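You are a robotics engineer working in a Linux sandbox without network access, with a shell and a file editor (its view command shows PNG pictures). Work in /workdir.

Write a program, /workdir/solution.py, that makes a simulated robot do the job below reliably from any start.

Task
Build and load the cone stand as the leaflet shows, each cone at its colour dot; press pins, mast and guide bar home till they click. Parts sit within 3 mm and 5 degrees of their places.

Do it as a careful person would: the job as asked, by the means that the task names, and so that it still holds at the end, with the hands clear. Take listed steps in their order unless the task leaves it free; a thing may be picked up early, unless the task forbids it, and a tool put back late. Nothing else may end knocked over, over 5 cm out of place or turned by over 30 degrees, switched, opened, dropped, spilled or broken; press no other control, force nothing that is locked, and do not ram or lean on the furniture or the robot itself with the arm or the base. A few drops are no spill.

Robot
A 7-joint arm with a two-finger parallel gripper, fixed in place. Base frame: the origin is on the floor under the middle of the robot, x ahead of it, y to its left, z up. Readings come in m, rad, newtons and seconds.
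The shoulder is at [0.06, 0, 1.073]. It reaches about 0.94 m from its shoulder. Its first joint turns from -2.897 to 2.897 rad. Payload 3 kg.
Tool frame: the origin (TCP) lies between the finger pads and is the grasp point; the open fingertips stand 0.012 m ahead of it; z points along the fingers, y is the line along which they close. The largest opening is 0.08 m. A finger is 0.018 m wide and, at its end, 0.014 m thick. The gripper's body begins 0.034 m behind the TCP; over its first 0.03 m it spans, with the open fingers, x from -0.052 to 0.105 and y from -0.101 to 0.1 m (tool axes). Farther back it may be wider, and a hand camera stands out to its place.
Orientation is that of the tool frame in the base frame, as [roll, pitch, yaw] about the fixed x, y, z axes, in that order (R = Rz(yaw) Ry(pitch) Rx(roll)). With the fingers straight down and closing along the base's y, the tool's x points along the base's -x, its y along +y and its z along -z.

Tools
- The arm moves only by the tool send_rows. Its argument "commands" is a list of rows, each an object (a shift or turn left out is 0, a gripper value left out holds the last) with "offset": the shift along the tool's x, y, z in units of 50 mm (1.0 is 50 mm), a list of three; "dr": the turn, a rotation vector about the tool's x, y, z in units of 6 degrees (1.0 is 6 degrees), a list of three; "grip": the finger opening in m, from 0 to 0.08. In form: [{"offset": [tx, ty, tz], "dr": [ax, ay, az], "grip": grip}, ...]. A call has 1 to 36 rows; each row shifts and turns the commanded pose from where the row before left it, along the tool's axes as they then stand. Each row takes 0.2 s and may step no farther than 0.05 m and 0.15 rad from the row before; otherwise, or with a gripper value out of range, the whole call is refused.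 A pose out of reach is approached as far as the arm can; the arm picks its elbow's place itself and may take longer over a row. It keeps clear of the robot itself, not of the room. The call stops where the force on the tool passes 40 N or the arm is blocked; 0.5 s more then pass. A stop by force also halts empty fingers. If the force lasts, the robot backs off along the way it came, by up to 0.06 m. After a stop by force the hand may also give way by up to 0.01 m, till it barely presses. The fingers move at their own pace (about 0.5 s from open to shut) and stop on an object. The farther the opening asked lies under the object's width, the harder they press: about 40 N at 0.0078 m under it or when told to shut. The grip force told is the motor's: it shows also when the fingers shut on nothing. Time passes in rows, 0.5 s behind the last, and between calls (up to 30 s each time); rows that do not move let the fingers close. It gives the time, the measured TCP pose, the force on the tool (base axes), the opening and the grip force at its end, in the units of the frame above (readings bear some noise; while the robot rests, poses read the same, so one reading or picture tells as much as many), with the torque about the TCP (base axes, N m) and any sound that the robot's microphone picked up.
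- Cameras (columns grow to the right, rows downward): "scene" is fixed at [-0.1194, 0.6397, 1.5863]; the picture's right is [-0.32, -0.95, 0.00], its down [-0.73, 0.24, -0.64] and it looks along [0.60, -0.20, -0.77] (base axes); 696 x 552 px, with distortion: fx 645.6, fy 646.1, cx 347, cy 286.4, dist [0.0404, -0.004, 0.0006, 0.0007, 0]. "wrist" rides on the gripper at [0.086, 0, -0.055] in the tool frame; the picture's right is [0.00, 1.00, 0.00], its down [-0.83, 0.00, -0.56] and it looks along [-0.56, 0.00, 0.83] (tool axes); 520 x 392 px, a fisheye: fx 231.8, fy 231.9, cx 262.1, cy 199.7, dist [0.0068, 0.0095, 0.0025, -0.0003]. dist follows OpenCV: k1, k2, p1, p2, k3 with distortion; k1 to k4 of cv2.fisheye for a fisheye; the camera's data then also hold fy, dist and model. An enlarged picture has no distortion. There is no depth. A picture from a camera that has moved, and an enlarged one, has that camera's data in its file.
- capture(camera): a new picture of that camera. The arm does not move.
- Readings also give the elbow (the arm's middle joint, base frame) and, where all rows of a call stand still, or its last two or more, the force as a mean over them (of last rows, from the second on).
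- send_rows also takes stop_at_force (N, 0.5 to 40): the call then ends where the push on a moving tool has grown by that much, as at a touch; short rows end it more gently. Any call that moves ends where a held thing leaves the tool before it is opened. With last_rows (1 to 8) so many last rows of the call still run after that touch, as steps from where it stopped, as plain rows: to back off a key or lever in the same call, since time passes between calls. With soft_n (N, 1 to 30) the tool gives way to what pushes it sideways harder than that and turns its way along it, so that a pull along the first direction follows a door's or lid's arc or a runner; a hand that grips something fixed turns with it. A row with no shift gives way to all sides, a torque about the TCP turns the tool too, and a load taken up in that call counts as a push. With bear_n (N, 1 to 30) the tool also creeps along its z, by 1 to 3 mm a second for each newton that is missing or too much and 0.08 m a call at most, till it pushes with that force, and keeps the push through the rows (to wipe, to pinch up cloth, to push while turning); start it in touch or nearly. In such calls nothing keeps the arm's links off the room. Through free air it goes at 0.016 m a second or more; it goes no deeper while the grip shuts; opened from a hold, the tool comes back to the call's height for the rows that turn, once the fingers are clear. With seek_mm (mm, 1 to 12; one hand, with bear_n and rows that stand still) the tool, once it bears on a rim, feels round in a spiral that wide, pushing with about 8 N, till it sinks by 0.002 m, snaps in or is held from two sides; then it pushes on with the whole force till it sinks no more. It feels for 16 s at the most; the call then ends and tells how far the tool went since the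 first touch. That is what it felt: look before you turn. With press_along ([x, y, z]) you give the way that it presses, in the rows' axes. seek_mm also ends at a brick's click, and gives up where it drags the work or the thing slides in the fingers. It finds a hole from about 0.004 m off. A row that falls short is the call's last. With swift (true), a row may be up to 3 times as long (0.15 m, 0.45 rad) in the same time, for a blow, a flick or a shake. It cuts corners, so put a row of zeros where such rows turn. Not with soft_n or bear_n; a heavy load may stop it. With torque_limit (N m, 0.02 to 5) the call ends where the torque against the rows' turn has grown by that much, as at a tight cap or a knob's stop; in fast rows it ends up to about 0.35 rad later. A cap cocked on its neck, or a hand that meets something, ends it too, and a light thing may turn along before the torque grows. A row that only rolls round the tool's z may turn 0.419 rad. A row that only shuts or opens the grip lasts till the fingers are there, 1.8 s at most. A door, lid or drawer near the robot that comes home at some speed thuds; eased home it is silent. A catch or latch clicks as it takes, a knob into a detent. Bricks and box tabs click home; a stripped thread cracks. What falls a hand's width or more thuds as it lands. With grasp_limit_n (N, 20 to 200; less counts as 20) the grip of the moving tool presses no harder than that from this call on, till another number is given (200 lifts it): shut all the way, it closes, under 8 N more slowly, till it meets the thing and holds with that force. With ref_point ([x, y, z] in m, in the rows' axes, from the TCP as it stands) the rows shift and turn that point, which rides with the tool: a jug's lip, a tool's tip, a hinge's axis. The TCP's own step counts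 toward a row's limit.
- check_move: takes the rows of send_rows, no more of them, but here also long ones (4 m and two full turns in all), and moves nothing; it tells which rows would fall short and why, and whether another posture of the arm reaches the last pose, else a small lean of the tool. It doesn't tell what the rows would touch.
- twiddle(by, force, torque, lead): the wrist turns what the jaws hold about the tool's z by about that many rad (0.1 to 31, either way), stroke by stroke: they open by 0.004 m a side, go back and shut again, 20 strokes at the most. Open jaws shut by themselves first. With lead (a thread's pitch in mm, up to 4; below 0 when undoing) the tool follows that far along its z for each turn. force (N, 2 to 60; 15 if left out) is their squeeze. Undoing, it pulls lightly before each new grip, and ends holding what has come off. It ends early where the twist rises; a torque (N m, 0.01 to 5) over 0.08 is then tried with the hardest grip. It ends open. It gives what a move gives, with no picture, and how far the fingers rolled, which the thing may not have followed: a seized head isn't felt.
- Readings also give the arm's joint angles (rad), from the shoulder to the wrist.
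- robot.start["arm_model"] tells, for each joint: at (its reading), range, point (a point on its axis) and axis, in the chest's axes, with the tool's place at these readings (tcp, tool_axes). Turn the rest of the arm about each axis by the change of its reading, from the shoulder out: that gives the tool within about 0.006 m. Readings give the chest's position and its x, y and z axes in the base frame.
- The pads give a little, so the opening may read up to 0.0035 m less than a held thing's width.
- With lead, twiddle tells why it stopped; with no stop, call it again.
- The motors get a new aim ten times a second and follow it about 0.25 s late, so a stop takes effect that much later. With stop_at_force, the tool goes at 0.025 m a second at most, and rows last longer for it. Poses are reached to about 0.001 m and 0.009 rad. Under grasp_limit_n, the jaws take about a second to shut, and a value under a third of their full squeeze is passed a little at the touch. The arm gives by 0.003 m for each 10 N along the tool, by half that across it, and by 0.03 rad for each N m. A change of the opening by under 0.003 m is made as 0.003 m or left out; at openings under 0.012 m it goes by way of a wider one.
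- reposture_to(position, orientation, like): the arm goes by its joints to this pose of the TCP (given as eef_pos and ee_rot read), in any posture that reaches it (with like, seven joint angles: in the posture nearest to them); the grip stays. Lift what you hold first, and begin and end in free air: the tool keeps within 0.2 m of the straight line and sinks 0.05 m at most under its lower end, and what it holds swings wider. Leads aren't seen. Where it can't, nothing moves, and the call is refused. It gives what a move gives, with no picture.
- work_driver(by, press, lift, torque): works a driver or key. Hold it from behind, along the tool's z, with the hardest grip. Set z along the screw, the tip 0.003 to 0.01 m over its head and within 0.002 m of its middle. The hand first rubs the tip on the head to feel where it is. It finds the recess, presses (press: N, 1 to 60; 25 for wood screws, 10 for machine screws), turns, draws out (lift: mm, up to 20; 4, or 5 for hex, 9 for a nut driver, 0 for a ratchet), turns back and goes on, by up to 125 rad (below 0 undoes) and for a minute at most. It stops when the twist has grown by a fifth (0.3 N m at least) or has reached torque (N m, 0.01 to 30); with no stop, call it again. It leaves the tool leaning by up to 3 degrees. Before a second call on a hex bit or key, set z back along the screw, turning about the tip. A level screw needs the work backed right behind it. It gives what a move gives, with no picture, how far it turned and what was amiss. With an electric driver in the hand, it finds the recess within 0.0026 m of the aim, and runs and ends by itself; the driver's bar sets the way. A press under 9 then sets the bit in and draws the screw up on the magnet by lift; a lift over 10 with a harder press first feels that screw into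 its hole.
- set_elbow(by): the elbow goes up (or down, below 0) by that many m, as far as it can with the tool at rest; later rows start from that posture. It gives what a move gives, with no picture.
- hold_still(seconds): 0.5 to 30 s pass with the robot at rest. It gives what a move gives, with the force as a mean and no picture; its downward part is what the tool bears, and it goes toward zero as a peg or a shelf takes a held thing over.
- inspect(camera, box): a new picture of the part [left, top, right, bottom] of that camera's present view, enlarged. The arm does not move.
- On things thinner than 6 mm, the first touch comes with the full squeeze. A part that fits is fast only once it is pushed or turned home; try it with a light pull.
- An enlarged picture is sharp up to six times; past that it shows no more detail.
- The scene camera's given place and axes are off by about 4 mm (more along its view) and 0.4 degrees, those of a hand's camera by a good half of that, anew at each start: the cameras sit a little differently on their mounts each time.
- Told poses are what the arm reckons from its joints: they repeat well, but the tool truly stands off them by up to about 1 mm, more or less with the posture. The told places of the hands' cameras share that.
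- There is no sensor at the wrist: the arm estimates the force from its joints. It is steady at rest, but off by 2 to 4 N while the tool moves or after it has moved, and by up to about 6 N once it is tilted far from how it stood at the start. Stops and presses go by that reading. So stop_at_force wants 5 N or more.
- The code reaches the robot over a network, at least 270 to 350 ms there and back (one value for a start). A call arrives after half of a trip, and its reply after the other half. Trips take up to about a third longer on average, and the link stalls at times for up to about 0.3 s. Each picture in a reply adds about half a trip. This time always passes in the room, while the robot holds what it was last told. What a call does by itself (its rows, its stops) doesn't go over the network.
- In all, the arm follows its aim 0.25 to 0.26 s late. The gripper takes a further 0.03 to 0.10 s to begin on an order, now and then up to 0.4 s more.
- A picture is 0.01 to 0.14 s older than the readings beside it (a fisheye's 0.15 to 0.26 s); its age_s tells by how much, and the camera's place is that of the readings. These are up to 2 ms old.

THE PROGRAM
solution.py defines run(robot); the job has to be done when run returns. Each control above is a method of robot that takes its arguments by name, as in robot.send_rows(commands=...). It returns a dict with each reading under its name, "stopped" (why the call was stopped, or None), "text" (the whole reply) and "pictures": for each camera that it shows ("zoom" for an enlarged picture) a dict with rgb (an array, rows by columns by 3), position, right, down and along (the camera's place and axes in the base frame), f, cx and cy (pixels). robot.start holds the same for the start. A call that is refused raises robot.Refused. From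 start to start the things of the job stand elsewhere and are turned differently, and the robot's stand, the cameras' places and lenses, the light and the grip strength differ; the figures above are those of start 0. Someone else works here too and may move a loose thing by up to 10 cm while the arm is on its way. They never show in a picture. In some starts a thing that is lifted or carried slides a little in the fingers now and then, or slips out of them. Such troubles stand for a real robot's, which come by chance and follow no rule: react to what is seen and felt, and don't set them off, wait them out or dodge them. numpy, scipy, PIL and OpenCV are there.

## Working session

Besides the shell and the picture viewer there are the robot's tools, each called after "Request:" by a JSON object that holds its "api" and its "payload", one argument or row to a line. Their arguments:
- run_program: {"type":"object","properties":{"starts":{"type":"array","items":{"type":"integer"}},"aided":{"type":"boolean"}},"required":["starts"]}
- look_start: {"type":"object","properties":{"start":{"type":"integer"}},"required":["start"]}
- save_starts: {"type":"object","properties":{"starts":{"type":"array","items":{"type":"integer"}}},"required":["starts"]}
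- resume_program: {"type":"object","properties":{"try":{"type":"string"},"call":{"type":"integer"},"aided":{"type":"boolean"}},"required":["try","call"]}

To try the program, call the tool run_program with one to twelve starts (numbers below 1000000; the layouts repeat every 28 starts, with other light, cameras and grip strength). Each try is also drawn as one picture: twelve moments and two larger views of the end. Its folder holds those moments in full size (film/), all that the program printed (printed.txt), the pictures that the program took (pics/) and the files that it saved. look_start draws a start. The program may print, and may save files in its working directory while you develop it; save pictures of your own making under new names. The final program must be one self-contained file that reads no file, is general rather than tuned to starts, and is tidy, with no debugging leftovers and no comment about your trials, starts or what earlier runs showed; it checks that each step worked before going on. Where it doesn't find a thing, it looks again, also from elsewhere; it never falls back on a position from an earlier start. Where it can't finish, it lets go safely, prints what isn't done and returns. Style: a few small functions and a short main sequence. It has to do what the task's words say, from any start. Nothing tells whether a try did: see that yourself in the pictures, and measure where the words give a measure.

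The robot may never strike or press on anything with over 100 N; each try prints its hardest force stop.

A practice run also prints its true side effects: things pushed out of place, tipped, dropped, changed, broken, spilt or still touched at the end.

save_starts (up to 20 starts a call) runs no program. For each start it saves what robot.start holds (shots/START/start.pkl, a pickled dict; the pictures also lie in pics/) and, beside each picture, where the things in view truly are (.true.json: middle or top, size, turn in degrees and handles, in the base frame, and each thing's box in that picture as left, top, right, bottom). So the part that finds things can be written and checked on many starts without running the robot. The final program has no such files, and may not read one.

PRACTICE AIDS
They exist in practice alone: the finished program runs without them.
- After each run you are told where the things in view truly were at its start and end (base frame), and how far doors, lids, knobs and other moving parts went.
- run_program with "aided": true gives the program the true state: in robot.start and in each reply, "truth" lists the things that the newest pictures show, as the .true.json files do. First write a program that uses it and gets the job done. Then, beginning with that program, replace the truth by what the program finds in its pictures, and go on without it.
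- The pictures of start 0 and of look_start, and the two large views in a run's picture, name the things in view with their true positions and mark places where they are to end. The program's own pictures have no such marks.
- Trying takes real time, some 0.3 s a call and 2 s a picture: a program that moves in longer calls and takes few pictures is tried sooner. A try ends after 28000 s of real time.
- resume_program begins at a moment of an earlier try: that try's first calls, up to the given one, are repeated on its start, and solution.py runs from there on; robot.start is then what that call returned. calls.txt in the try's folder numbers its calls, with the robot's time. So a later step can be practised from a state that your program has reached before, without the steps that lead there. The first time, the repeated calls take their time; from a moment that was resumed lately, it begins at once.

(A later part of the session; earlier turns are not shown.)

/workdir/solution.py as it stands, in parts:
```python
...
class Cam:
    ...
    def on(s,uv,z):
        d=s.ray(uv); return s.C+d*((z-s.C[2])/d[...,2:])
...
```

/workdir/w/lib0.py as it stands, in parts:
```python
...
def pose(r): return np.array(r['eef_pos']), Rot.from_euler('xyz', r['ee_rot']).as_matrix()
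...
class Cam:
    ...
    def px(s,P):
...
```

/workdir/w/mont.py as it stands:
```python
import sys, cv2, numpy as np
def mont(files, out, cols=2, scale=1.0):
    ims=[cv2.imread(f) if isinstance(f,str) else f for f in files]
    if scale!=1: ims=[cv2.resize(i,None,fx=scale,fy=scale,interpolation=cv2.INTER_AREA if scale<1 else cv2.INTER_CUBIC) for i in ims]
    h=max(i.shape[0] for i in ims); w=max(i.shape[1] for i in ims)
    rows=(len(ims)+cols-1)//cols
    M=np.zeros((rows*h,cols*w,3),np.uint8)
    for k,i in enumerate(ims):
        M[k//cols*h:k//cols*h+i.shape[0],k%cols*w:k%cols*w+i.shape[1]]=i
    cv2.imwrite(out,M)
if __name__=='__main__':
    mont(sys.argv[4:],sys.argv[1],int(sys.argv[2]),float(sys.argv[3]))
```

```bash
cd /workdir; python3 - <<'E'
import pickle,sys,cv2
sys.path.insert(0,'w')
from mont import mont
from lib0 import *
L=pickle.load(open('runs/007_start12/log.pkl','rb'))
L1=pickle.load(open('runs/007_start1/log.pkl','rb'))
b=lambda L,tag:[z['rgb'][...,::-1].copy() for t,z,r in L if t==tag]
mont(b(L,'bar')+b(L1,'bar')[:2]+b(L,'barmid')[:1]+b(L1,'barmid')[:1],'w/a.png',4,0.9)
boxes=[(-.032,.032,-.102,.102,-.1,-.034),(-.053,-.03,-.021,.021,-.088,-.045),(.075,.105,-.021,.021,-.085,-.048),(-.0105,.0105,.04,.054,-.01,.012),(-.0105,.0105,-.054,-.04,-.01,.012)]
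ims=[]
for t,z,r in L:
    if t!='hand': continue
    p,R=pose(r); c=Cam(z); im=cv2.resize(z['rgb'][...,::-1],None,fx=1,fy=1).copy()
    for bx in boxes:
        P=np.array([[x,y,zz] for x in bx[:2] for y in bx[2:4] for zz in bx[4:]]); u=c.px(p+P@R.T)
        for i in range(8):
            for k in (1,2,4):
                if not i&k: cv2.line(im,tuple((u[i]*16).astype(int)),tuple((u[i|k]*16).astype(int)),(0,255,0),1,cv2.LINE_AA,4)
    ims.append(im)
mont([ims[i] for i in (0,1,2,3,4,6)],'w/b.png',3,0.95)
E
```

```text
(no output)
```

View /workdir/w/a.png

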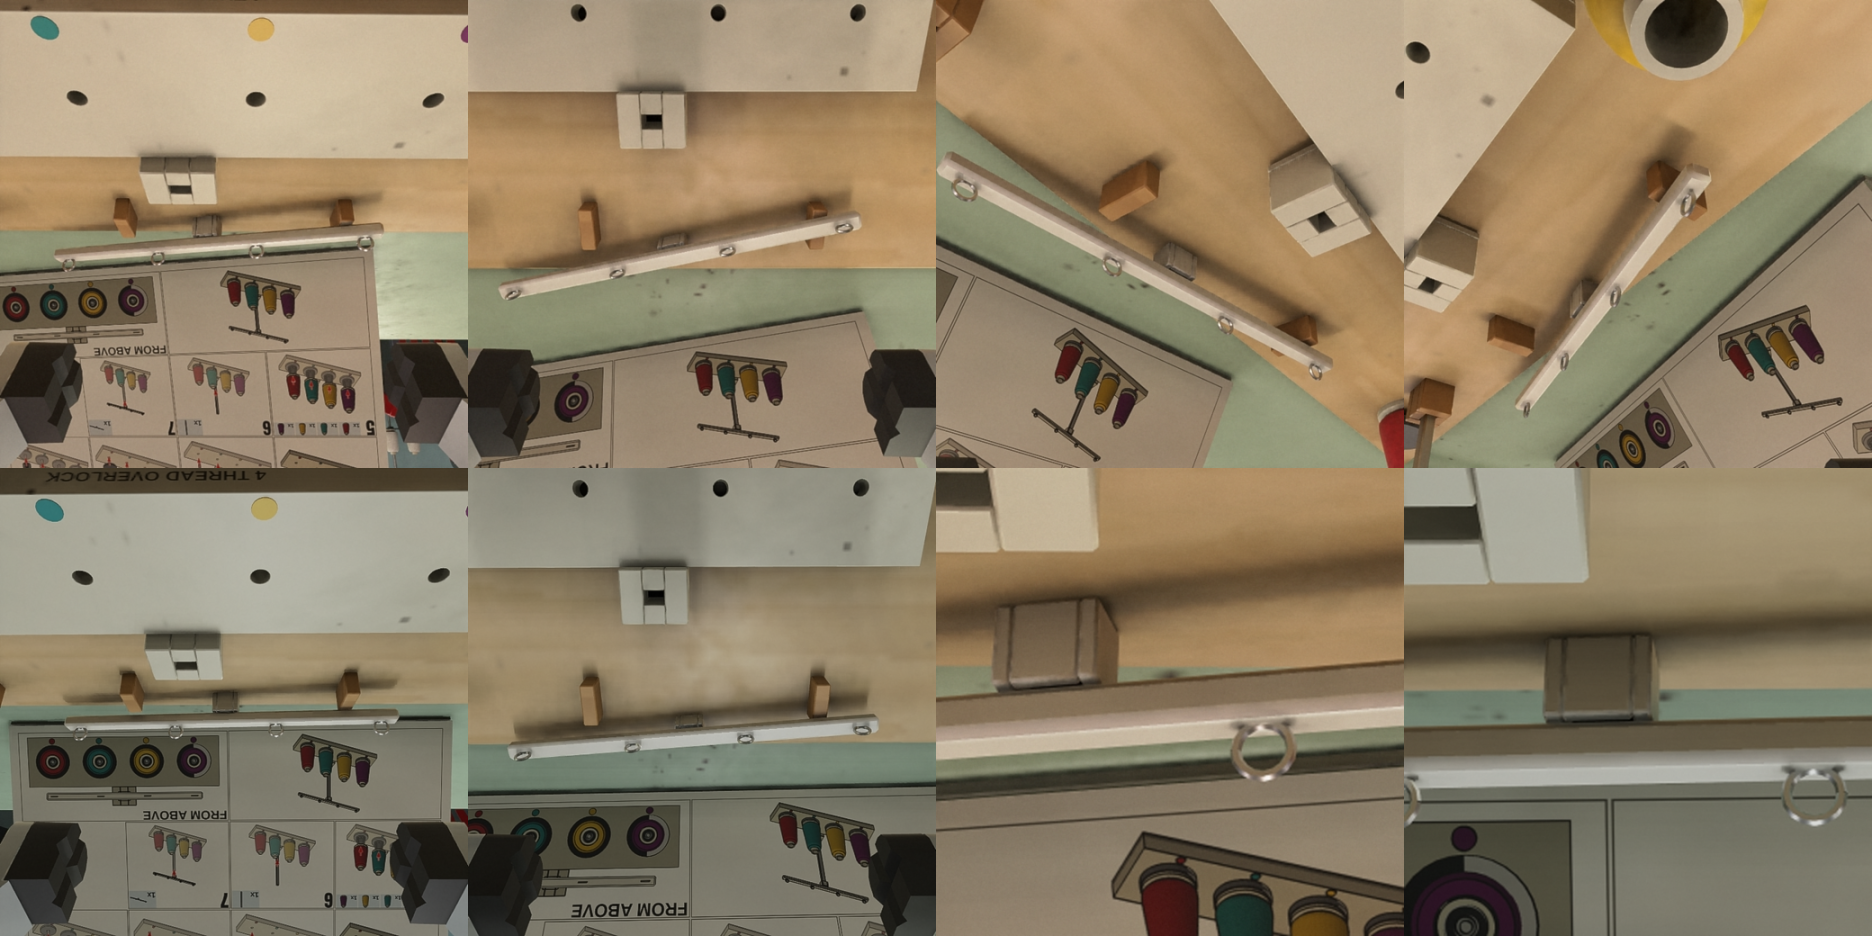

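View /workdir/w/b.png

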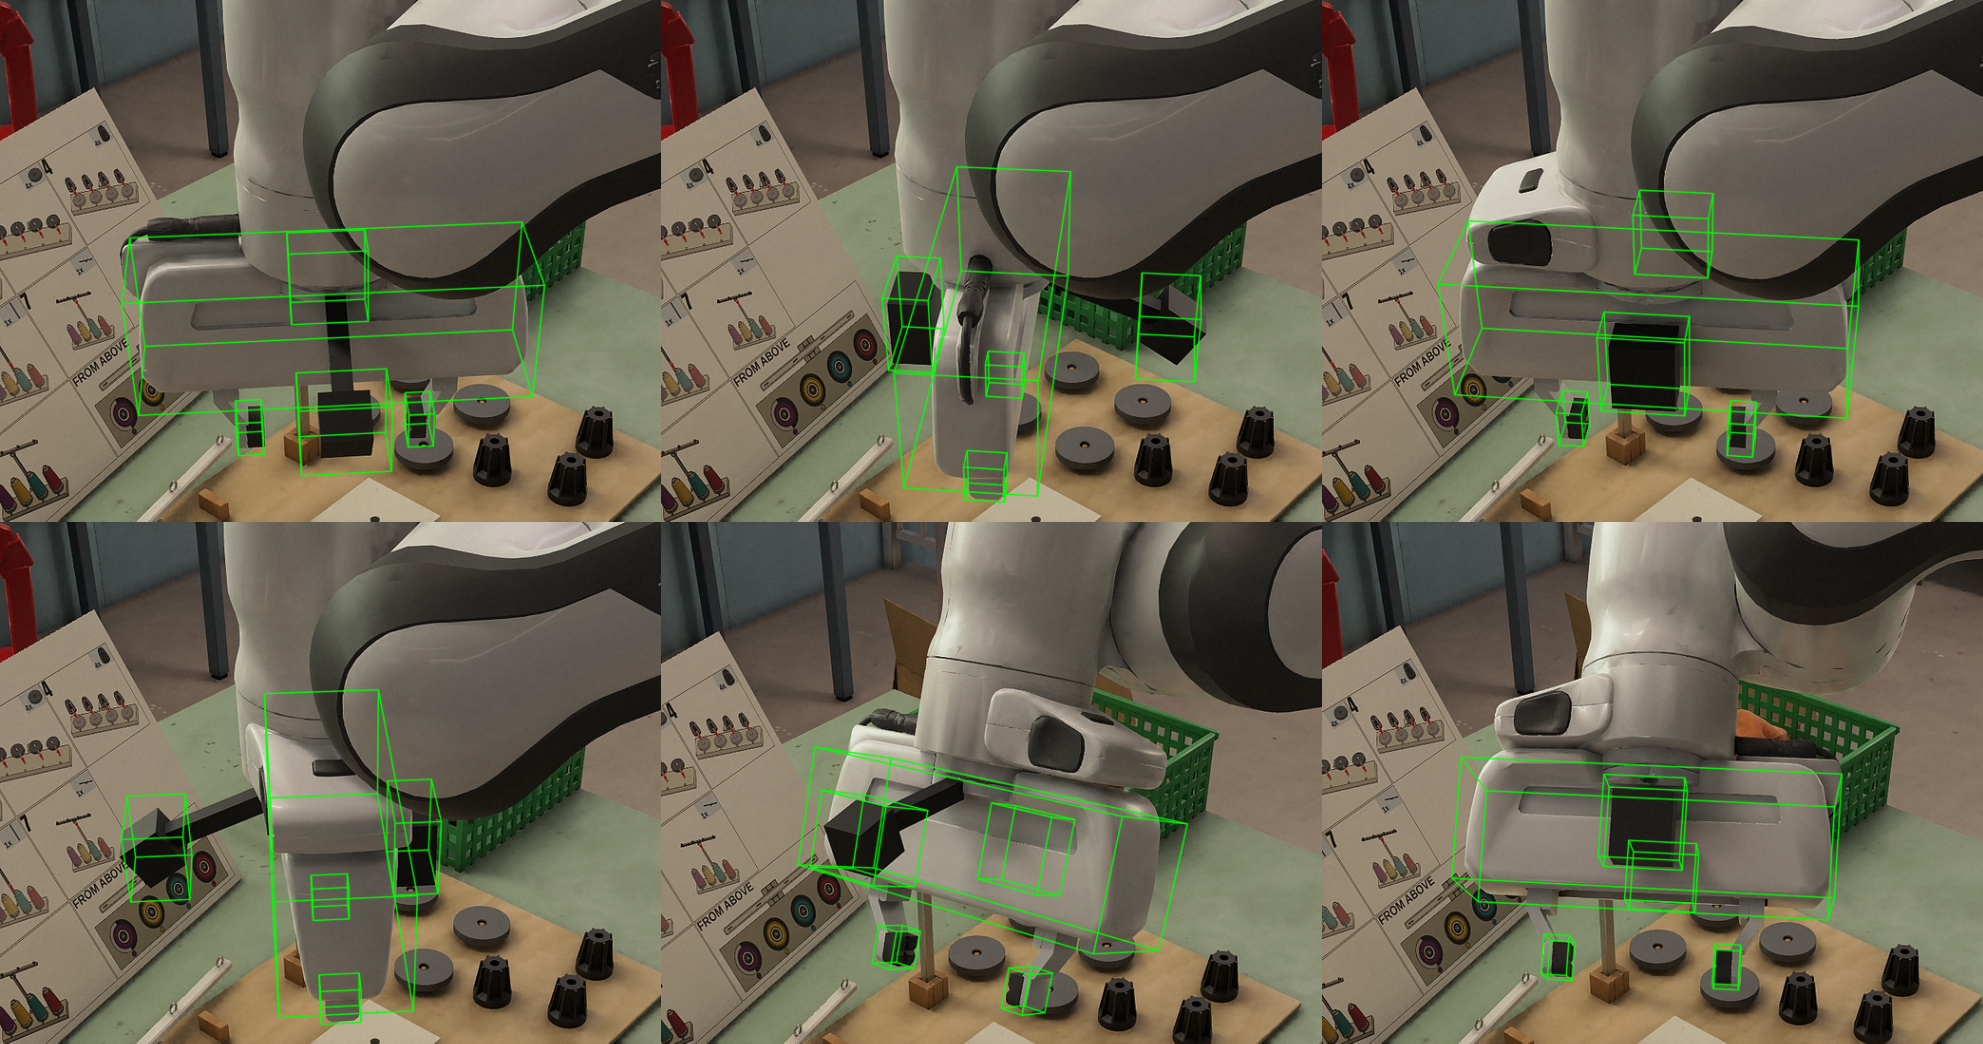

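```bash
cd /workdir
mkdir -p src; cat > src/10_head.py <<'E'
"""Build and load the overlock cone stand: pins, felt pads, holders, cones, mast, guide bar.

Parts are found with the wrist camera by fitting their outlines, measured again in the hand,
set down by feel and checked by sight.  Lengths are in metres and angles in radians.
"""
import itertools
from collections import namedtuple

import cv2
import numpy as np
from scipy import ndimage
from scipy.optimize import least_squares
from scipy.spatial import cKDTree
from scipy.spatial.transform import Rotation

MM = 0.001
DEG = np.pi / 180
X, Y, Z = np.eye(3)


class Trouble(Exception):
    """A step did not work."""


# ---------------------------------------------------------------- geometry

def unit(v):
    return v / np.maximum(np.linalg.norm(v, axis=-1, keepdims=True), 1e-12)


def turn(vector):
    return cv2.Rodrigues(np.asarray(vector, float))[0]


def angle(a, b):
    return np.arccos(np.clip(unit(a) @ unit(b), -1, 1))


def swing(a, b):
    """The shortest rotation that takes direction a to direction b."""
    return turn(unit(np.cross(a, b)) * angle(a, b))


def grid(*ranges):
    return np.array(list(itertools.product(*ranges)), float)


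class Pose:
    """A place p and axes R; pose @ pose chains them and pose(points) maps points."""

    def __init__(self, p, R=np.eye(3)):
        self.p, self.R = np.array(p, float), np.array(R, float)

    def __matmul__(self, other):
        return Pose(self(other.p), self.R @ other.R)

    def __call__(self, points):
        return np.asarray(points) @ self.R.T + self.p

    @property
    def inv(self):
        return Pose(-self.p @ self.R, self.R.T)

    @property
    def axis(self):
        return self.R[:, 2]

    def shifted(self, by):
        return Pose(self.p + by, self.R)

    def nudged(self, step, about=np.zeros(3)):
        """Shifted by step[:3] and turned by step[3:] round one of its points, in its own axes."""
        R = turn(step[3:])
        return self @ Pose(step[:3] + about - R @ about, R)


E
cat > src/20_shapes.py <<'E'
# ---------------------------------------------------------------- outlines

Edges = namedtuple("Edges", "at along face_a face_b convex sharp")
ROUND = np.array([(np.cos(a), np.sin(a)) for a in np.arange(48) * 7.5 * DEG])


def oblong(x, y):
    return np.array([(x, y), (-x, y), (-x, -y), (x, -y)]) / 2


def solid(section, profile, pose=Pose((0, 0, 0)), pitch=2 * MM):
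    """Points on the edges of a cross-section swept along a profile of (scale, height) in mm.

    The profile runs up the outside.  Its first and last entries only tell how the faces go on.
    """
    rings = np.array([np.c_[section * s, np.full(len(section), z)] for s, z in profile]) * MM
    after = np.roll(rings, -1, 1)
    faces = unit(np.cross(after[:-1] - rings[1:], after[1:] - rings[:-1]))
    found = []

    def add(start, end, a, b, convex, sharp):
        n = int(np.ceil(np.linalg.norm(end - start) / pitch))
        found.extend((start + (end - start) * (i + 0.5) / n, unit(end - start), a, b, convex, sharp)
                     for i in range(n))

    for i, j in itertools.product(range(1, len(rings) - 1), range(len(section))):
        below, above = faces[i - 1, j], faces[i, j]
        add(rings[i, j], after[i, j], below, above, (rings[i + 1, j] - rings[i, j]) @ below < 0,
            below @ above < 0.8)
        if i < len(rings) - 2 and profile[i + 1][1] > profile[i][1]:
            add(rings[i, j], rings[i + 1, j], faces[i, j - 1], above, True, faces[i, j - 1] @ above < 0.8)
    at, along, a, b, convex, sharp = map(np.array, zip(*found))
    return Edges(pose(at), along @ pose.R.T, a @ pose.R.T, b @ pose.R.T, convex, sharp)


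def joined(*solids):
    return Edges(*map(np.concatenate, zip(*solids)))


E
cat > src/30_camera.py <<'E'
# ---------------------------------------------------------------- pictures

class View:
    """A picture and its camera, corrected by `mount` (a shift and a turn in the camera's axes)."""

    def __init__(self, data, mount=np.zeros(6), hidden=None):
        u, _, v = np.linalg.svd(np.stack([data["right"], data["down"], data["along"]], 1))
        self.told = Pose(data["position"], u @ v)
        self.pose = self.told.nudged(mount)
        self.f = np.array([data["f"], data.get("fy", data["f"])])
        self.centre = np.array([data["cx"], data["cy"]])
        self.model, self.dist = data.get("model"), data.get("dist")
        self.rgb, self.hidden, self.blurs = data.get("rgb"), hidden, {}

    def pixels(self, points):
        q = self.pose.inv(points)
        if self.model == "fisheye":
            r = np.maximum(np.hypot(q[..., 0], q[..., 1]), 1e-9)
            t = np.arctan2(r, q[..., 2])
            flat = q[..., :2] * (t * np.polyval([*self.dist[::-1], 1], t * t) / r)[..., None]
        else:
            flat = q[..., :2] / np.maximum(q[..., 2:], 1e-3)
            if self.model:
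                flat = flat * np.polyval([self.dist[1], self.dist[0], 1], (flat ** 2).sum(-1))[..., None]
        return flat * self.f + self.centre

    def shows(self, pixels):
        height, width = self.rgb.shape[:2]
        x, y = np.moveaxis(np.round(pixels).astype(int), -1, 0)
        inside = (x > 1) & (y > 1) & (x < width - 2) & (y < height - 2)
        if self.hidden is not None:
            inside &= self.hidden[np.clip(y, 0, height - 1), np.clip(x, 0, width - 1)] == 0
        return inside

    def blurred(self, sigma):
        level = max(-1, round(2 * np.log2(sigma)))
        if level not in self.blurs:
            self.blurs[level] = cv2.GaussianBlur(self.rgb.astype("f4"), (0, 0), 2 ** (level / 2))
        return self.blurs[level]


def sample(image, pixels):
    return cv2.remap(image, pixels.astype("f4"), None, cv2.INTER_LINEAR, borderMode=cv2.BORDER_REPLICATE)


E
cat > src/40_fit.py <<'E'
# ---------------------------------------------------------------- fitting outlines to pictures

STEPS = np.arange(-12, 13)


def outline(edges, pose, view):
    """The edge points that face a camera, their outward normals across the sight line, and which are rims."""
    sight = pose.inv(view.pose.p) - edges.at
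    a, b = (edges.face_a * sight).sum(1) > 0, (edges.face_b * sight).sum(1) > 0
    rim = (a != b) & edges.convex
    keep = (rim | (a & b & edges.sharp)) & view.shows(view.pixels(pose(edges.at)))
    normal = unit(np.cross(edges.along[keep], sight[keep]))
    normal *= np.where(((edges.face_a + edges.face_b)[keep] * normal).sum(1) < 0, -1, 1)[:, None]
    return edges.at[keep], normal, rim[keep]


def edge_strength(view, points, normals, step, rim, colour):
    """Edges met across each outline point: their offsets (in steps) and strengths (0 to 1)."""
    at = view.pixels(points)
    across = view.pixels(points + normals * step) - at
    image = view.blurred(0.6 * np.median(np.linalg.norm(across, axis=1)))
    line = at[:, None] + across[:, None] * np.arange(STEPS[0] - 2, STEPS[-1] + 3)[:, None]
    aside = across[:, None, ::-1] * (1.5, -1.5)
    left, right = sample(image, line + aside), sample(image, line - aside)
    seen = (left + right + sample(image, line)) / 3
    level = np.sqrt(np.median(seen.mean(2), axis=1)[:, None] / 128 + 0.1)
    change = np.linalg.norm(seen[:, 2:] - seen[:, :-2], axis=2) / level
    slant = np.linalg.norm(left - right, axis=2)[:, 1:-1] / level
    before, here, after = change[:, :-2], change[:, 1:-1], change[:, 2:]
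    offset = STEPS + np.clip((after - before) / (2 * np.maximum(2 * here - before - after, 1e-6)), -0.5, 0.5)
    clear = np.maximum(here - slant[:, 1:-1], 0) ** 2
    strength = clear / (clear + 12 ** 2) * (here >= before) * (here > after)
    if colour is not None:
        match = colour(seen)
        strength *= np.where(rim[:, None], np.clip(2 * (match[:, :-4] - match[:, 4:]), 0.1, 1), 0.5)
    return offset, strength


def fit(edges, guess, views, spread, colour=None, about=np.zeros(3), finest=0.1 * MM):
    """The pose that lays the outline on the pictures' edges, and the share of it that found one.

    `spread` tells how far off the guess may be: shifts and turns round `about`, in its own axes.
    """
    random = np.random.default_rng(0)
    spread, total = np.array(spread, float), np.zeros(6)
    step = max(np.linalg.norm(spread[:3]) + np.ptp(edges.at, axis=0).max() / 2 * spread[3:].max(), 4 * finest) / 6
    stages = [step, *np.geomspace(step, finest, 2 + int(np.log2(max(step / finest, 1))))]
    for stage, step in enumerate(stages):
        pose, slopes, offsets, strengths = guess.nudged(total * spread, about), [], [], []
        for view in views:
            at, normal, rim = outline(edges, pose, view)
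            if len(at):
                offset, strength = edge_strength(view, pose(at), normal @ pose.R.T, step, rim, colour)
                slopes.append(np.c_[normal, np.cross(at - about, normal)] * spread / step)
                offsets.append(offset)
                strengths.append(strength)
        if sum(map(len, slopes)) < 20:
            return guess, 0.0
        slopes, offsets, strengths = map(np.concatenate, (slopes, offsets, strengths))
        change = np.zeros(6)
        if stage < 3:
            table = ndimage.gaussian_filter1d(strengths, 1.0, axis=1, mode="constant")
            table = np.pad(np.minimum(table, 0.4), ((0, 0), (1, 1)))
            for scale in np.array([1, 0.5, 0.25]) * min(1, 3 / np.abs(slopes).sum(1).mean() * 3):
                tries = np.r_[[change], change + random.normal(size=(500, 6)) * scale]
                index = np.clip(np.round(tries @ slopes.T) - STEPS[0] + 1, 0, len(STEPS) + 1).astype(int)
                worth = table[np.arange(len(table)), index].mean(1) - 0.002 * ((total + tries) ** 2).sum(1)
                change = tries[worth.argmax()]
        for width in (2, 1.5, 1.5, 1, 1, 1):
            near = strengths * np.exp(-0.5 * ((offsets - (slopes @ change)[:, None]) / width) ** 2)
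            weight = near.sum(1) / (near.sum(1) + 0.3) / (4 * width ** 2)
            aim = (near * offsets).sum(1) / (near.sum(1) + 1e-9)
            change = np.linalg.solve((slopes.T * weight) @ slopes + np.eye(6), slopes.T @ (weight * aim) - total)
        total = total + change
    near = strengths * np.exp(-0.5 * ((offsets - (slopes @ change)[:, None]) / 2) ** 2)
    return guess.nudged(total * spread, about), float(near.max(1).mean())


E
cat > w/dev.py <<'E'
import glob,pickle,sys,json,time
sys.path.insert(0,'/workdir/w')
from mont import mont
for _f in sorted(glob.glob('/workdir/src/[0-9]*.py')): exec(compile(open(_f).read(),_f,'exec'))
np.set_printoptions(precision=4,suppress=True,linewidth=170)
def draw(view,items,scale=1):
    im=cv2.resize(view.rgb[...,::-1],None,fx=scale,fy=scale,interpolation=cv2.INTER_CUBIC).copy()
    for it in items:
        edges,pose=it[:2]; col=it[2] if len(it)>2 else (0,255,0)
        at,n,rim=outline(edges,pose,view)
        for u in (view.pixels(pose(at))+0.5)*scale-0.5: cv2.circle(im,tuple(np.round(u*16).astype(int).tolist()),10,col,-1,cv2.LINE_AA,4)
    return im
E
cat > w/ba2.py <<'E'
exec(open('/workdir/w/dev.py').read())
L=pickle.load(open('runs/006_start0/log.pkl','rb'))
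mount=np.load('w/mount0.npy')
KR=turn(Z*-45*DEG)
S={
'holder':(lambda a:solid(ROUND,[(0,0),(a[0],0),(a[0],a[1]),(a[2],a[3]),(a[4],a[3]),(a[4],30)]),[17,6,12.5,40,4.5],[0.46,0.341,0.749]),
'pad':(lambda a:solid(ROUND,[(0,0),(a[0],0),(a[0],a[1]),(a[2],a[1]),(a[2]-1,a[1]-1.5)]),[28,8,5.2],[0.675,0.35,0.756]),
'pin':(lambda a:solid(ROUND,[(a[0],10),(a[0],18),(a[0],a[1]),(a[2],85),(0,85)]),[4,82,2.5],[0.421,0.407,0.749]),
'cone':(lambda a:solid(ROUND,[(0,0),(a[0],0),(a[0],a[1]),(a[2],a[3]),(a[4],a[5]),(a[6],a[7]),(a[8],a[7]),(a[9],110),(a[10],110),(a[10],100)]),[25,4,27,14,20,90,15,99,11.5,10.5,7.5],[0.236,0.584,0.749]),
'mast':(lambda a:solid(oblong(a[0],a[1]),[(1,20),(1,30),(1,209),(0.8,210),(0,210)]),[10,8],[0.689,0.463,0.749]),
}
ims=[]
for k,(f,a,p) in S.items():
    views=[View(z,mount) for t,z,r in L if t.startswith(k)]
    t0=time.time()
    pose,q=fit(f(a),Pose(p,KR),views,[.003,.003,.003,.005,.005,.001])
    print(k,pose.p,pose.axis,q,time.time()-t0)
    ims+=[draw(v,[(f(a),pose)],1.2) for v in views[1:3]]
mont(ims,'w/a.png',4,0.8)
E
python3 w/ba2.py
```

```text
holder [0.4598 0.3416 0.7493] [0.0137 0.0008 0.9999] 0.454552178369868 0.15031003952026367
pad [0.6762 0.3504 0.7564] [0.009  0.0108 0.9999] 0.3517639948563196 0.09305596351623535
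pin [0.4212 0.4074 0.7492] [ 0.0022 -0.0014  1.    ] 0.45820995848148 0.09146761894226074
cone [0.2358 0.5848 0.7493] [-0.0027 -0.0046  1.    ] 0.1962204010453675 0.15430283546447754
mast [0.6897 0.4633 0.7479] [0.0006 0.0017 1.    ] 0.3196767948961712 0.27271127700805664
```

View /workdir/w/a.png

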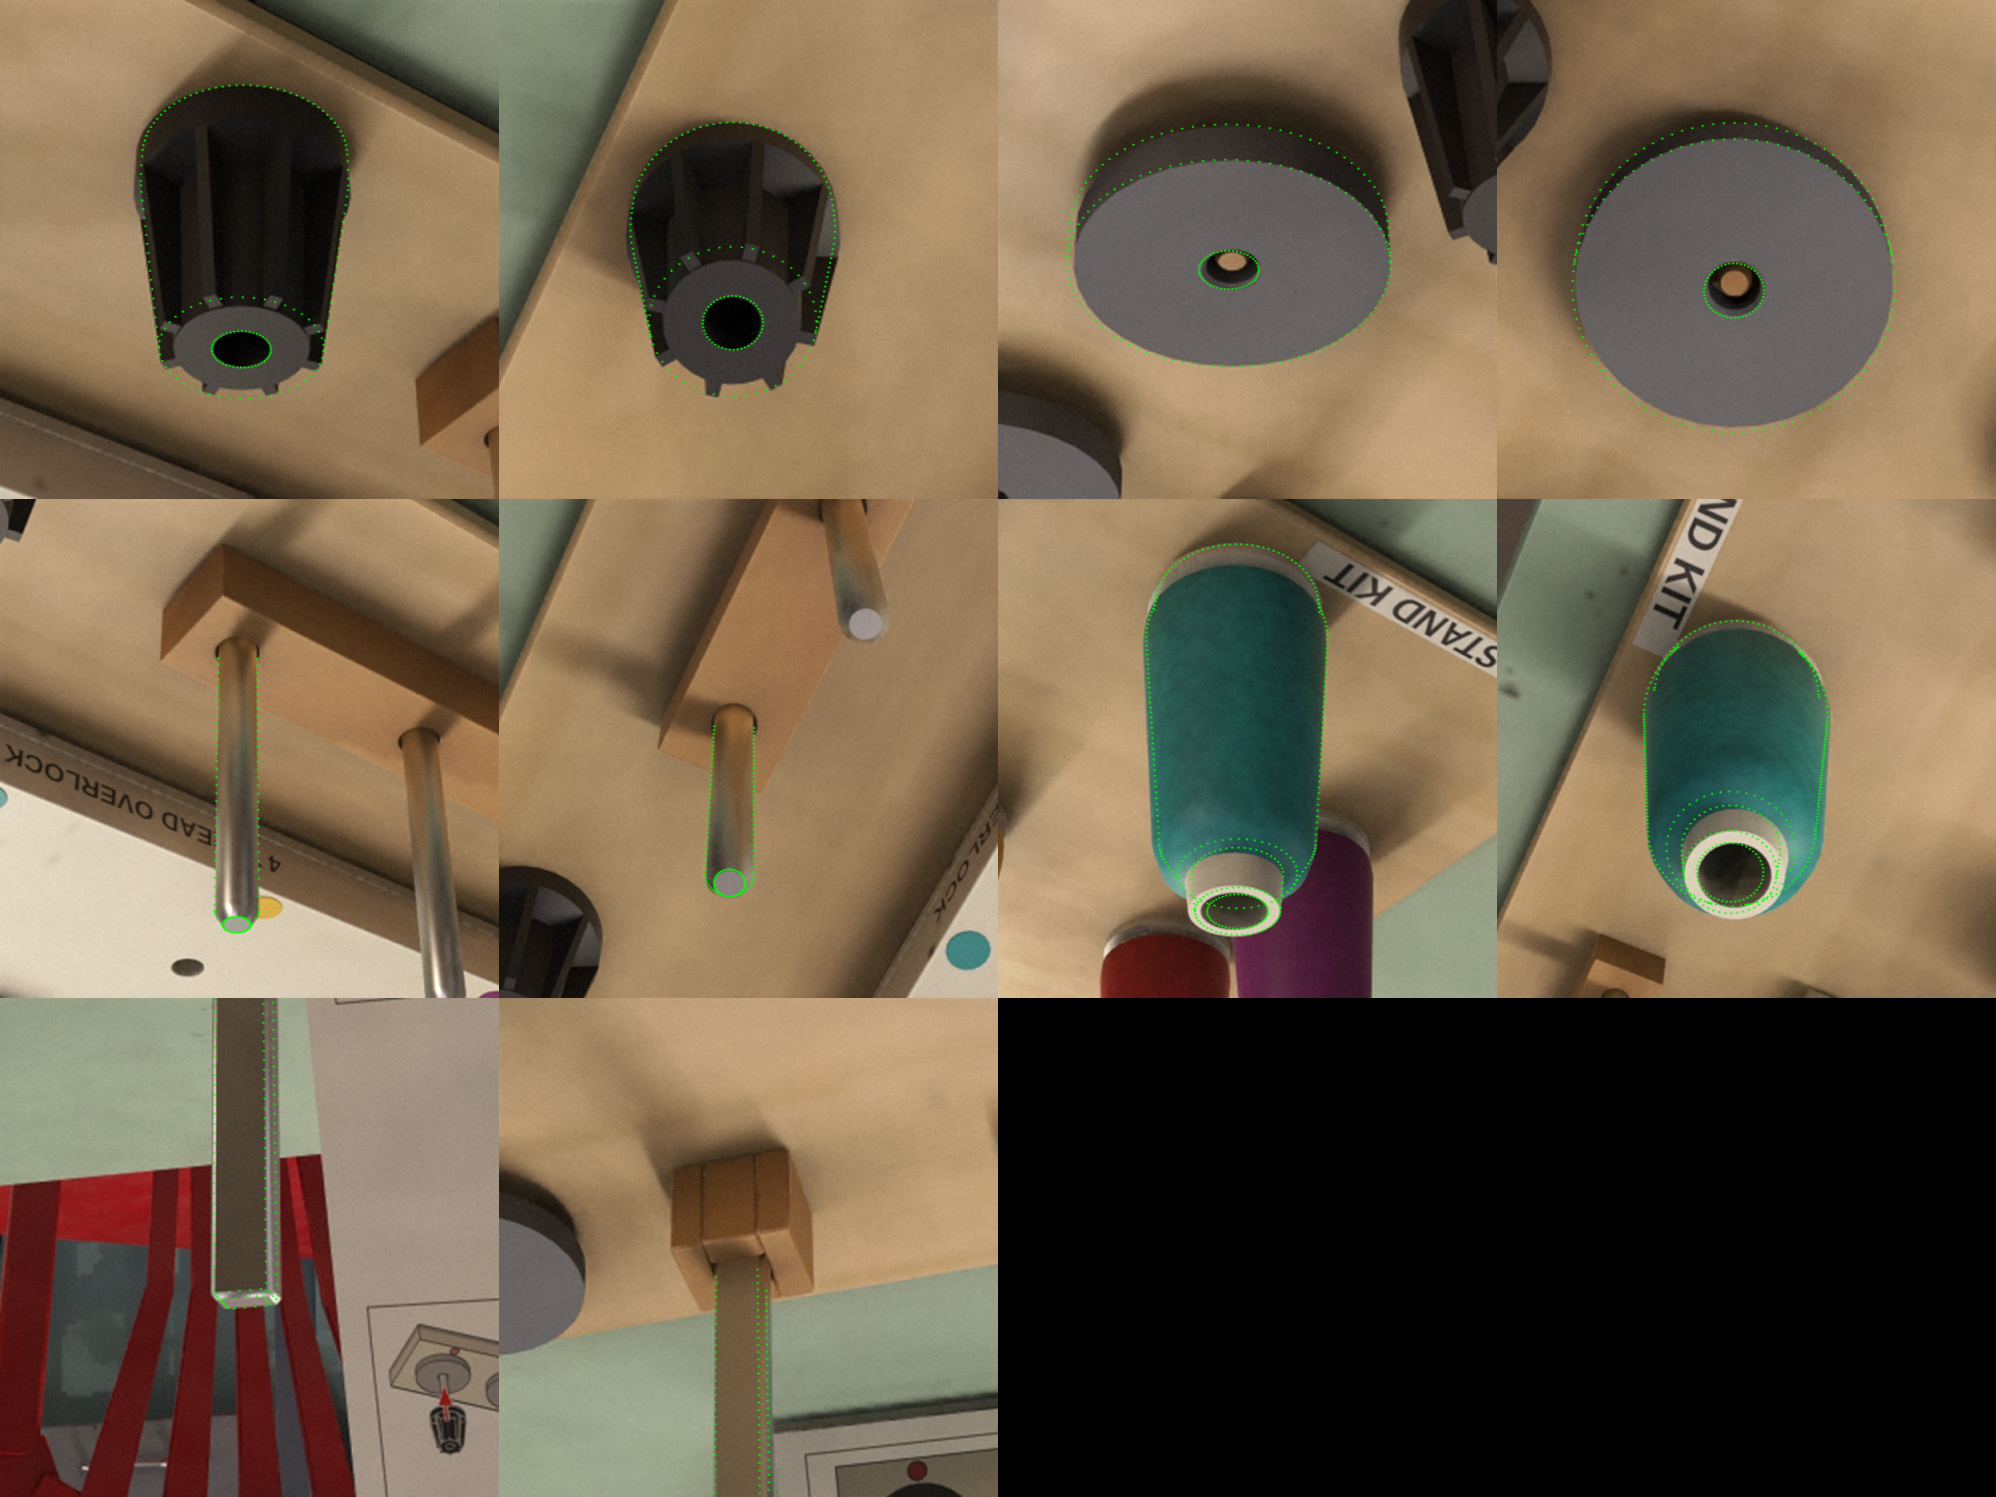

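```bash
cd /workdir; cat > w/meas.py <<'E'
exec(open('/workdir/w/dev.py').read())
L=pickle.load(open('runs/006_start0/log.pkl','rb'))
mount=np.load('w/mount0.npy')
KR=turn(Z*-45*DEG)
def score(e,pose,views,step):
    s=[]
    for v in views:
        at,n,rim=outline(e,pose,v)
        if len(at)==0: continue
        o,st=edge_strength(v,pose(at),n@pose.R.T,step,rim,None)
        s.append((st*np.exp(-0.5*(o/2)**2)).max(1))
    return np.concatenate(s).mean()
def tune(f,a,p,views,freez=False,steps=(0.4,0.2,0.1)):
    x=np.r_[a,0,0,0,0].astype(float); n=len(a)
    F=lambda x,step:score(f(x[:n]),Pose(np.array(p)+x[n:n+3]*MM,KR@turn(Z*x[n+3]*.005)),views,step*MM)
    for step in steps:
        b=F(x,step)
        for it in range(3):
            for i in range(len(x)):
                if i==n+2 and freez: continue
                for sg in (1,-1):
                    while True:
                        y=x.copy(); y[i]+=sg*step; c=F(y,step)
                        if c>b: x,b=y,c
                        else: break
    return x[:n],Pose(np.array(p)+x[n:n+3]*MM,KR@turn(Z*x[n+3]*.005)),b
def ring(r,z): 
    return solid(ROUND,[(r,z-1),(r,z),(0,z)])
def hole(r,z): return solid(ROUND,[(r+1,z),(r,z),(r,z-1)])
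S={
'holder':(lambda a:joined(solid(ROUND,[(0,0),(a[0],0),(a[0],a[1]),(0,a[1])]),ring(a[2],40),hole(a[3],40)),[17.5,6,10,4.5],[0.4598,0.3416,0.7493]),
'pad':(lambda a:solid(ROUND,[(0,0),(a[0],0),(a[0],a[1]),(a[2],a[1]),(a[2]-1,a[1]-1.5)]),[27.6,8,5.2],[0.6762,0.3504,0.7564]),
'pin':(lambda a:solid(ROUND,[(a[0],10),(a[0],18),(a[0],a[1]),(a[2],85),(0,85)]),[4,82,2.5],[0.4212,0.4074,0.7492]),
'cone':(lambda a:joined(solid(ROUND,[(0,0),(a[0],0),(a[0],a[1]),(a[2],a[3]),(a[4],a[5]),(a[6],a[7]),(0,a[7])]),solid(ROUND,[(20,a[7]),(a[8],a[7]),(a[9],110),(a[10],110),(a[10],100)])),[25,5,27,14,21,88,15,99,12,11,8],[0.2358,0.5848,0.7493]),
'mast':(lambda a:solid(oblong(a[0],a[1]),[(1,20),(1,30),(1,210),(0,210)]),[10,8],[0.6897,0.4633,0.749]),
'socket':(lambda a:joined(solid(oblong(a[0],a[1]),[(1,0),(1,a[2]),(0,a[2])]),solid(oblong(a[3],a[4]),[(2,a[2]),(1,a[2]),(1,0)])),[36,36,12,11,9],np.array([0.482,0.489,0.7705])+np.array([1,1,0])*.7071*0.059),
'base':(lambda a:joined(solid(oblong(a[0],a[1]),[(0,-20),(1,-20),(1,0),(0,0)],Pose((0,a[2]*MM,0)),pitch=6*MM),*[solid(ROUND,[(9,0),(a[3],0),(a[3],-5)],Pose((k*a[4]*MM,0,0))) for k in (-1.5,-.5,.5,1.5)],*[solid(ROUND,[(9,0),(a[5],0),(a[5],-5)],Pose((k*a[4]*MM,-a[6]*MM,0))) for k in (-1.5,-.5,.5,1.5)]),[310,82,0,4.3,77,5,34],[0.482,0.4892,0.7705]),
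'bar':(lambda a:joined(solid(oblong(a[0],a[1]),[(0,a[2]),(1,a[2]),(1,a[3]),(0,a[3])]),solid(oblong(a[4],a[5]),[(0,0),(1,0),(1,a[2]),(2,a[2])])),[250,12,20,28,18,16],[0.555,0.605,0.749]),
}
ims=[]
for k in sys.argv[1:]:
    f,a,p=S[k]
    views=[View(z,mount) for t,z,r in L if t.startswith(k)]
    a,pose,q=tune(f,a,p,views,freez=k in('socket','bar'),steps=(1.6,0.8,0.4,0.2,0.1) if k in('socket','bar','base') else (.4,.2,.1))
    print(k,a,pose.p,np.degrees(np.arctan2(pose.R[1,0],pose.R[0,0])),q)
    ims+=[draw(v,[(f(a),pose)],1.2) for v in views[1:3]]
mont(ims,'w/a.png',4,0.8)
E
time python3 w/meas.py holder pad pin cone mast socket base bar
```

```text
holder [17.5  8.3 10.3  4.3] [0.4603 0.3416 0.7494] -45.028647889756535 0.505559019846514
pad [27.5  7.8  4.5] [0.6758 0.3507 0.7564] -45.2864788975654 0.5390398246519289
pin [ 3.9 82.6  2.4] [0.4213 0.4072 0.7492] -45.2864788975654 0.491949641078919
cone [ 26.2   6.   27.2  16.7  21.   91.   12.4 101.2  12.3  11.3   8.2] [0.2366 0.5848 0.7487] -44.97135211024346 0.5091270909700224
mast [10.8  7.6] [0.6898 0.4636 0.7474] -42.33574625264167 0.37925226567593867
socket [39.4 30.8  9.7 12.3  8.8] [0.5225 0.5299 0.7705] -44.97135211024346 0.5153117804935987
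base [311.3  81.8   0.4   4.   76.9   4.6  34.1] [0.4819 0.4892 0.771 ] -45.0 0.5174260154650095
bar [253.3  11.8  23.9  24.   18.3  14.4] [0.5545 0.6042 0.749 ] -45.028647889756535 0.23344587266172637
real	0m45.945s
user	0m45.931s
sys	0m0.220s
```

View /workdir/w/a.png

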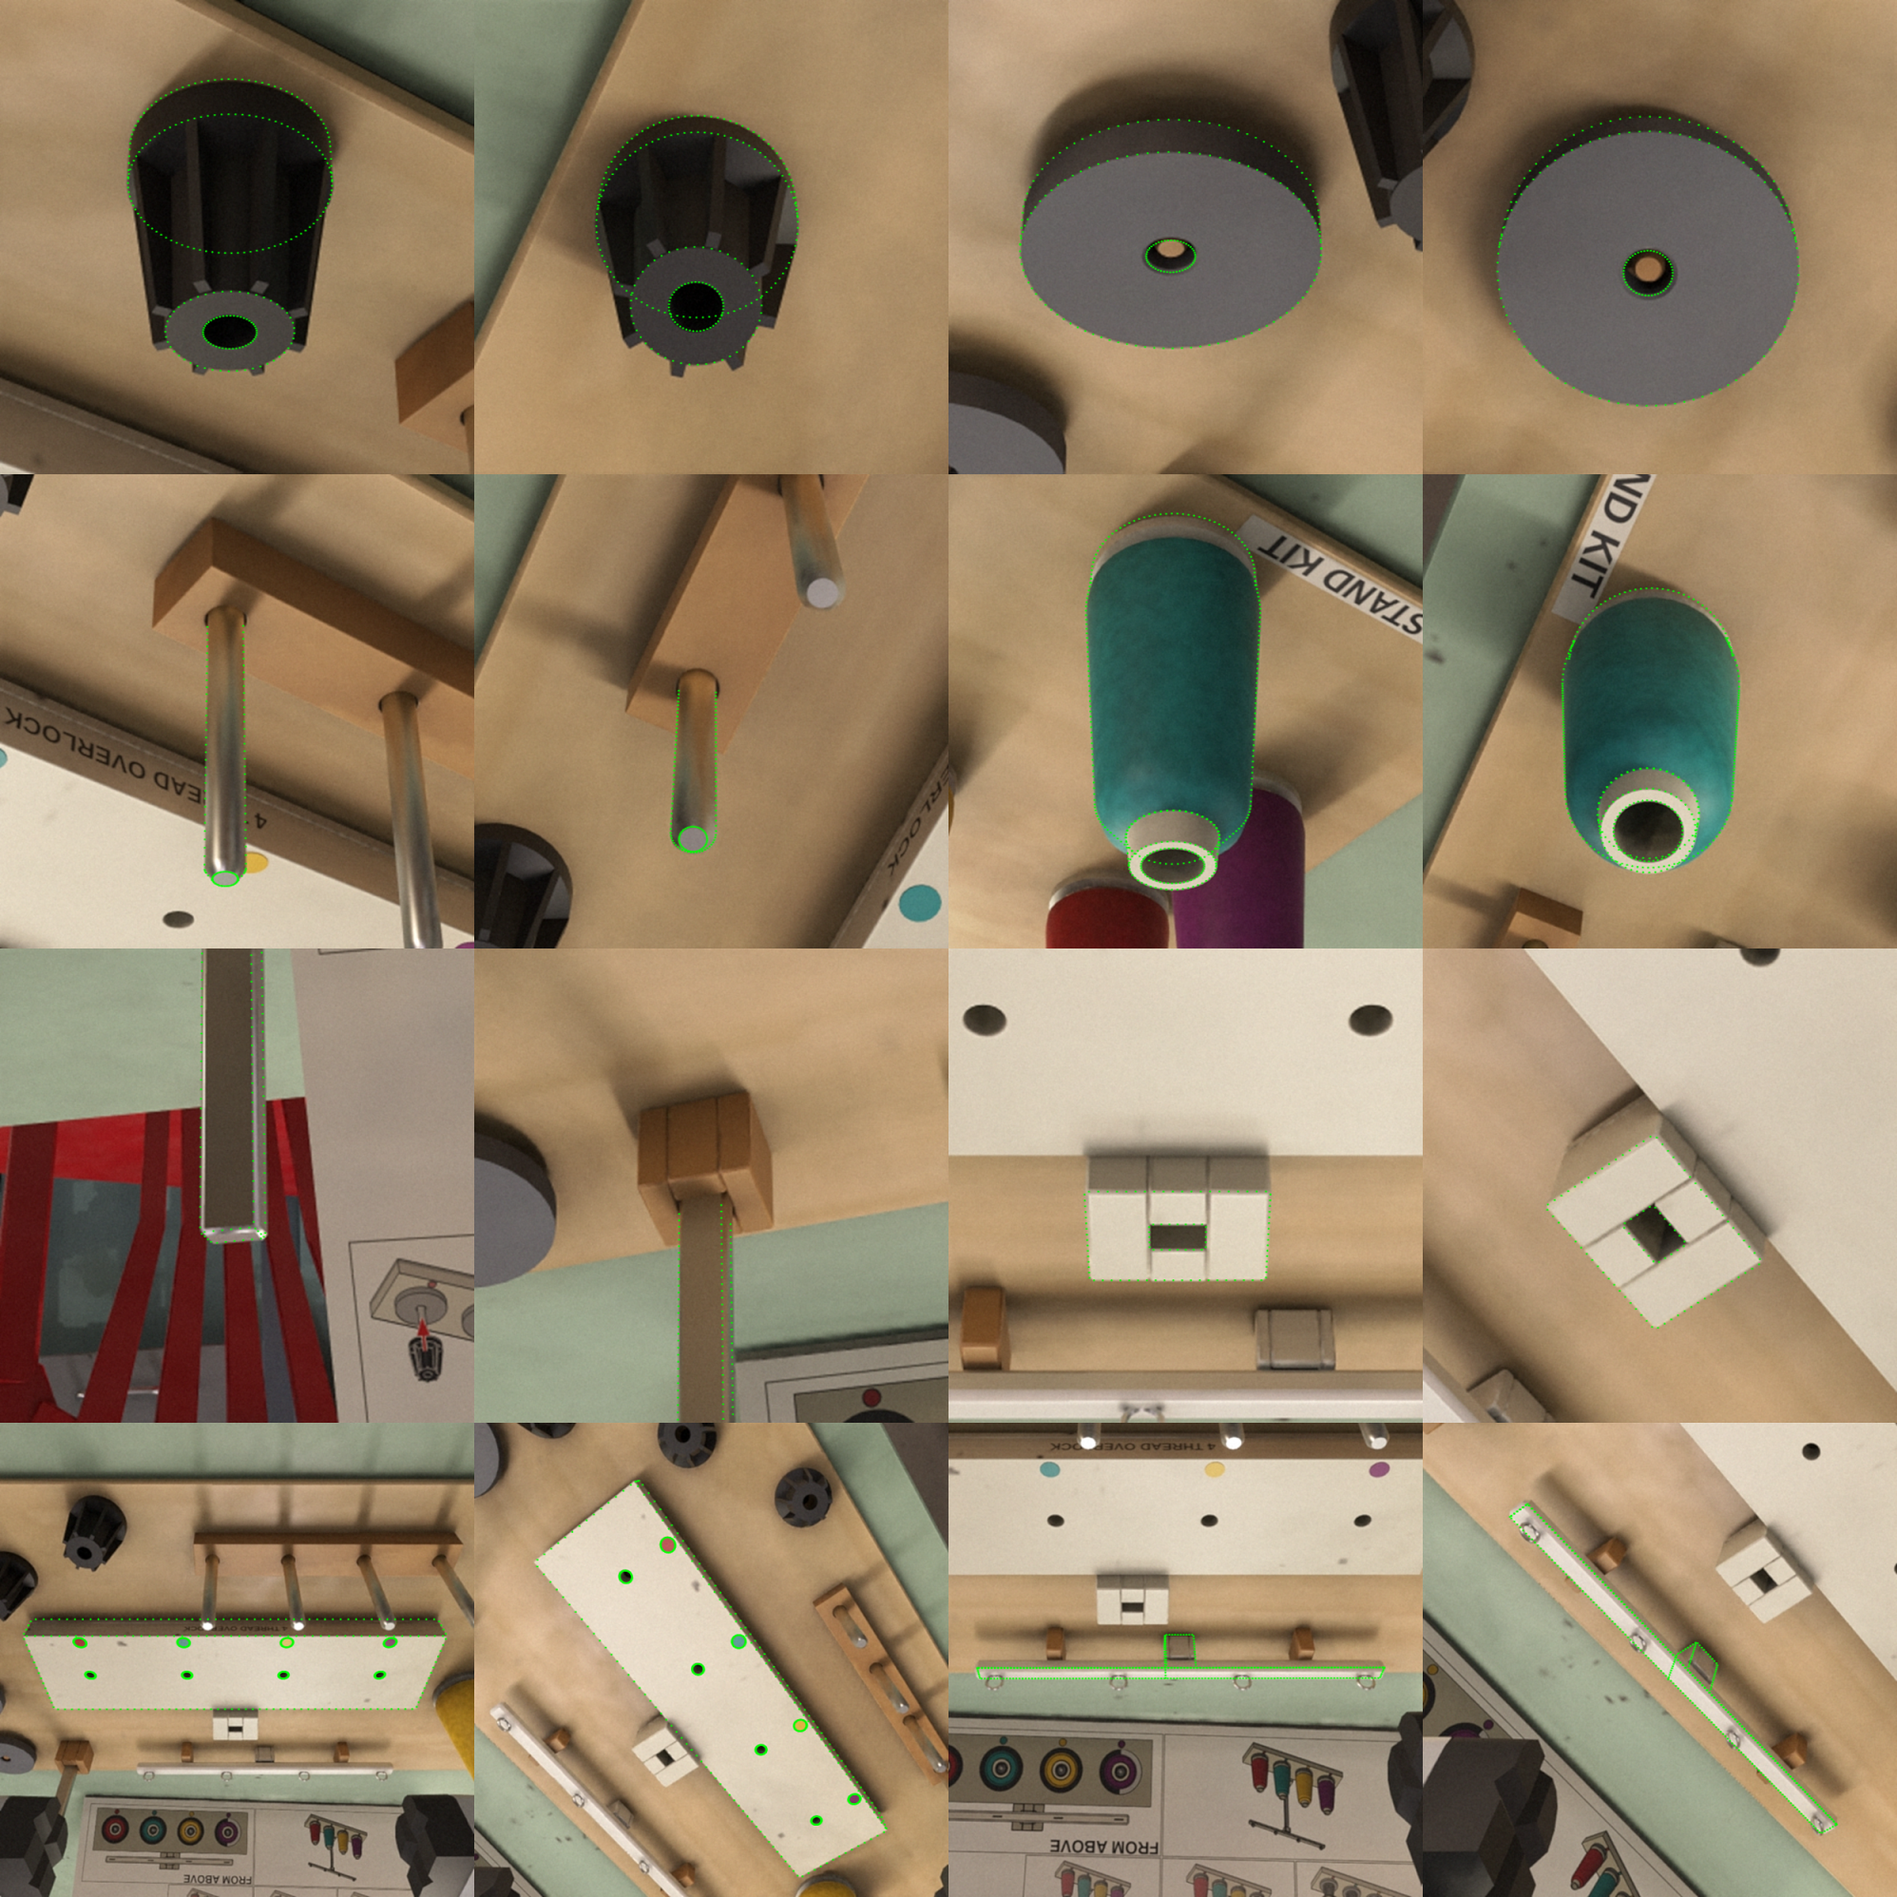

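```bash
cd /workdir; cat > w/t3.py <<'E'
exec(open('/workdir/w/meas.py').read().split("ims=[]")[0])
views=[View(z,mount) for t,z,r in L if t=='bar']
ims=[]
P=Pose([0.5545,0.6042,0.749],KR)
def plane(v,o,a,b,ra,rb,s):
    A,B=np.meshgrid(np.arange(*ra,s),np.arange(rb[1],rb[0],-s))
    return sample(v.rgb[...,::-1].copy(),v.pixels(P((np.array(o)+A[...,None]*a+B[...,None]*b)*MM)))
for h in (22,24,26,28,30):
    print(h,[round(score(solid(oblong(254,12),[(1,h-1),(1,h),(0,h)]),P.nudged([0,dy*MM,0,0,0,0]),views,.2*MM),2) for dy in (-1,-.5,0,.5,1)])
for v in [View(z,mount) for t,z,r in L if t=='socket'][1:2]+views[1:2]+views[5:6]:
    im=plane(v,(0,-6,0),X,Z,(-50,50),(-5,45),0.1)
    for z in range(0,45,5): cv2.line(im,(0,(45-z)*10),(30 if z%10 else 1000,(45-z)*10),(0,255,0),1); cv2.putText(im,str(z),(32,(45-z)*10),0,.5,(0,0,255),1)
    for x in range(-50,50,10): cv2.line(im,((x+50)*10,480),((x+50)*10,500),(0,255,0),1)
    ims.append(im)
im=plane(views[1],(0,0,0),X,Z,(-150,150),(-5,45),0.3); ims.append(im)
mont(ims,'w/a.png',2,0.9)
E
python3 w/t3.py
```

```text
22 [np.float64(0.13), np.float64(0.16), np.float64(0.14), np.float64(0.26), np.float64(0.4)]
24 [np.float64(0.15), np.float64(0.38), np.float64(0.54), np.float64(0.35), np.float64(0.16)]
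26 [np.float64(0.3), np.float64(0.26), np.float64(0.18), np.float64(0.09), np.float64(0.14)]
28 [np.float64(0.18), np.float64(0.16), np.float64(0.25), np.float64(0.22), np.float64(0.14)]
30 [np.float64(0.14), np.float64(0.11), np.float64(0.15), np.float64(0.16), np.float64(0.07)]
```

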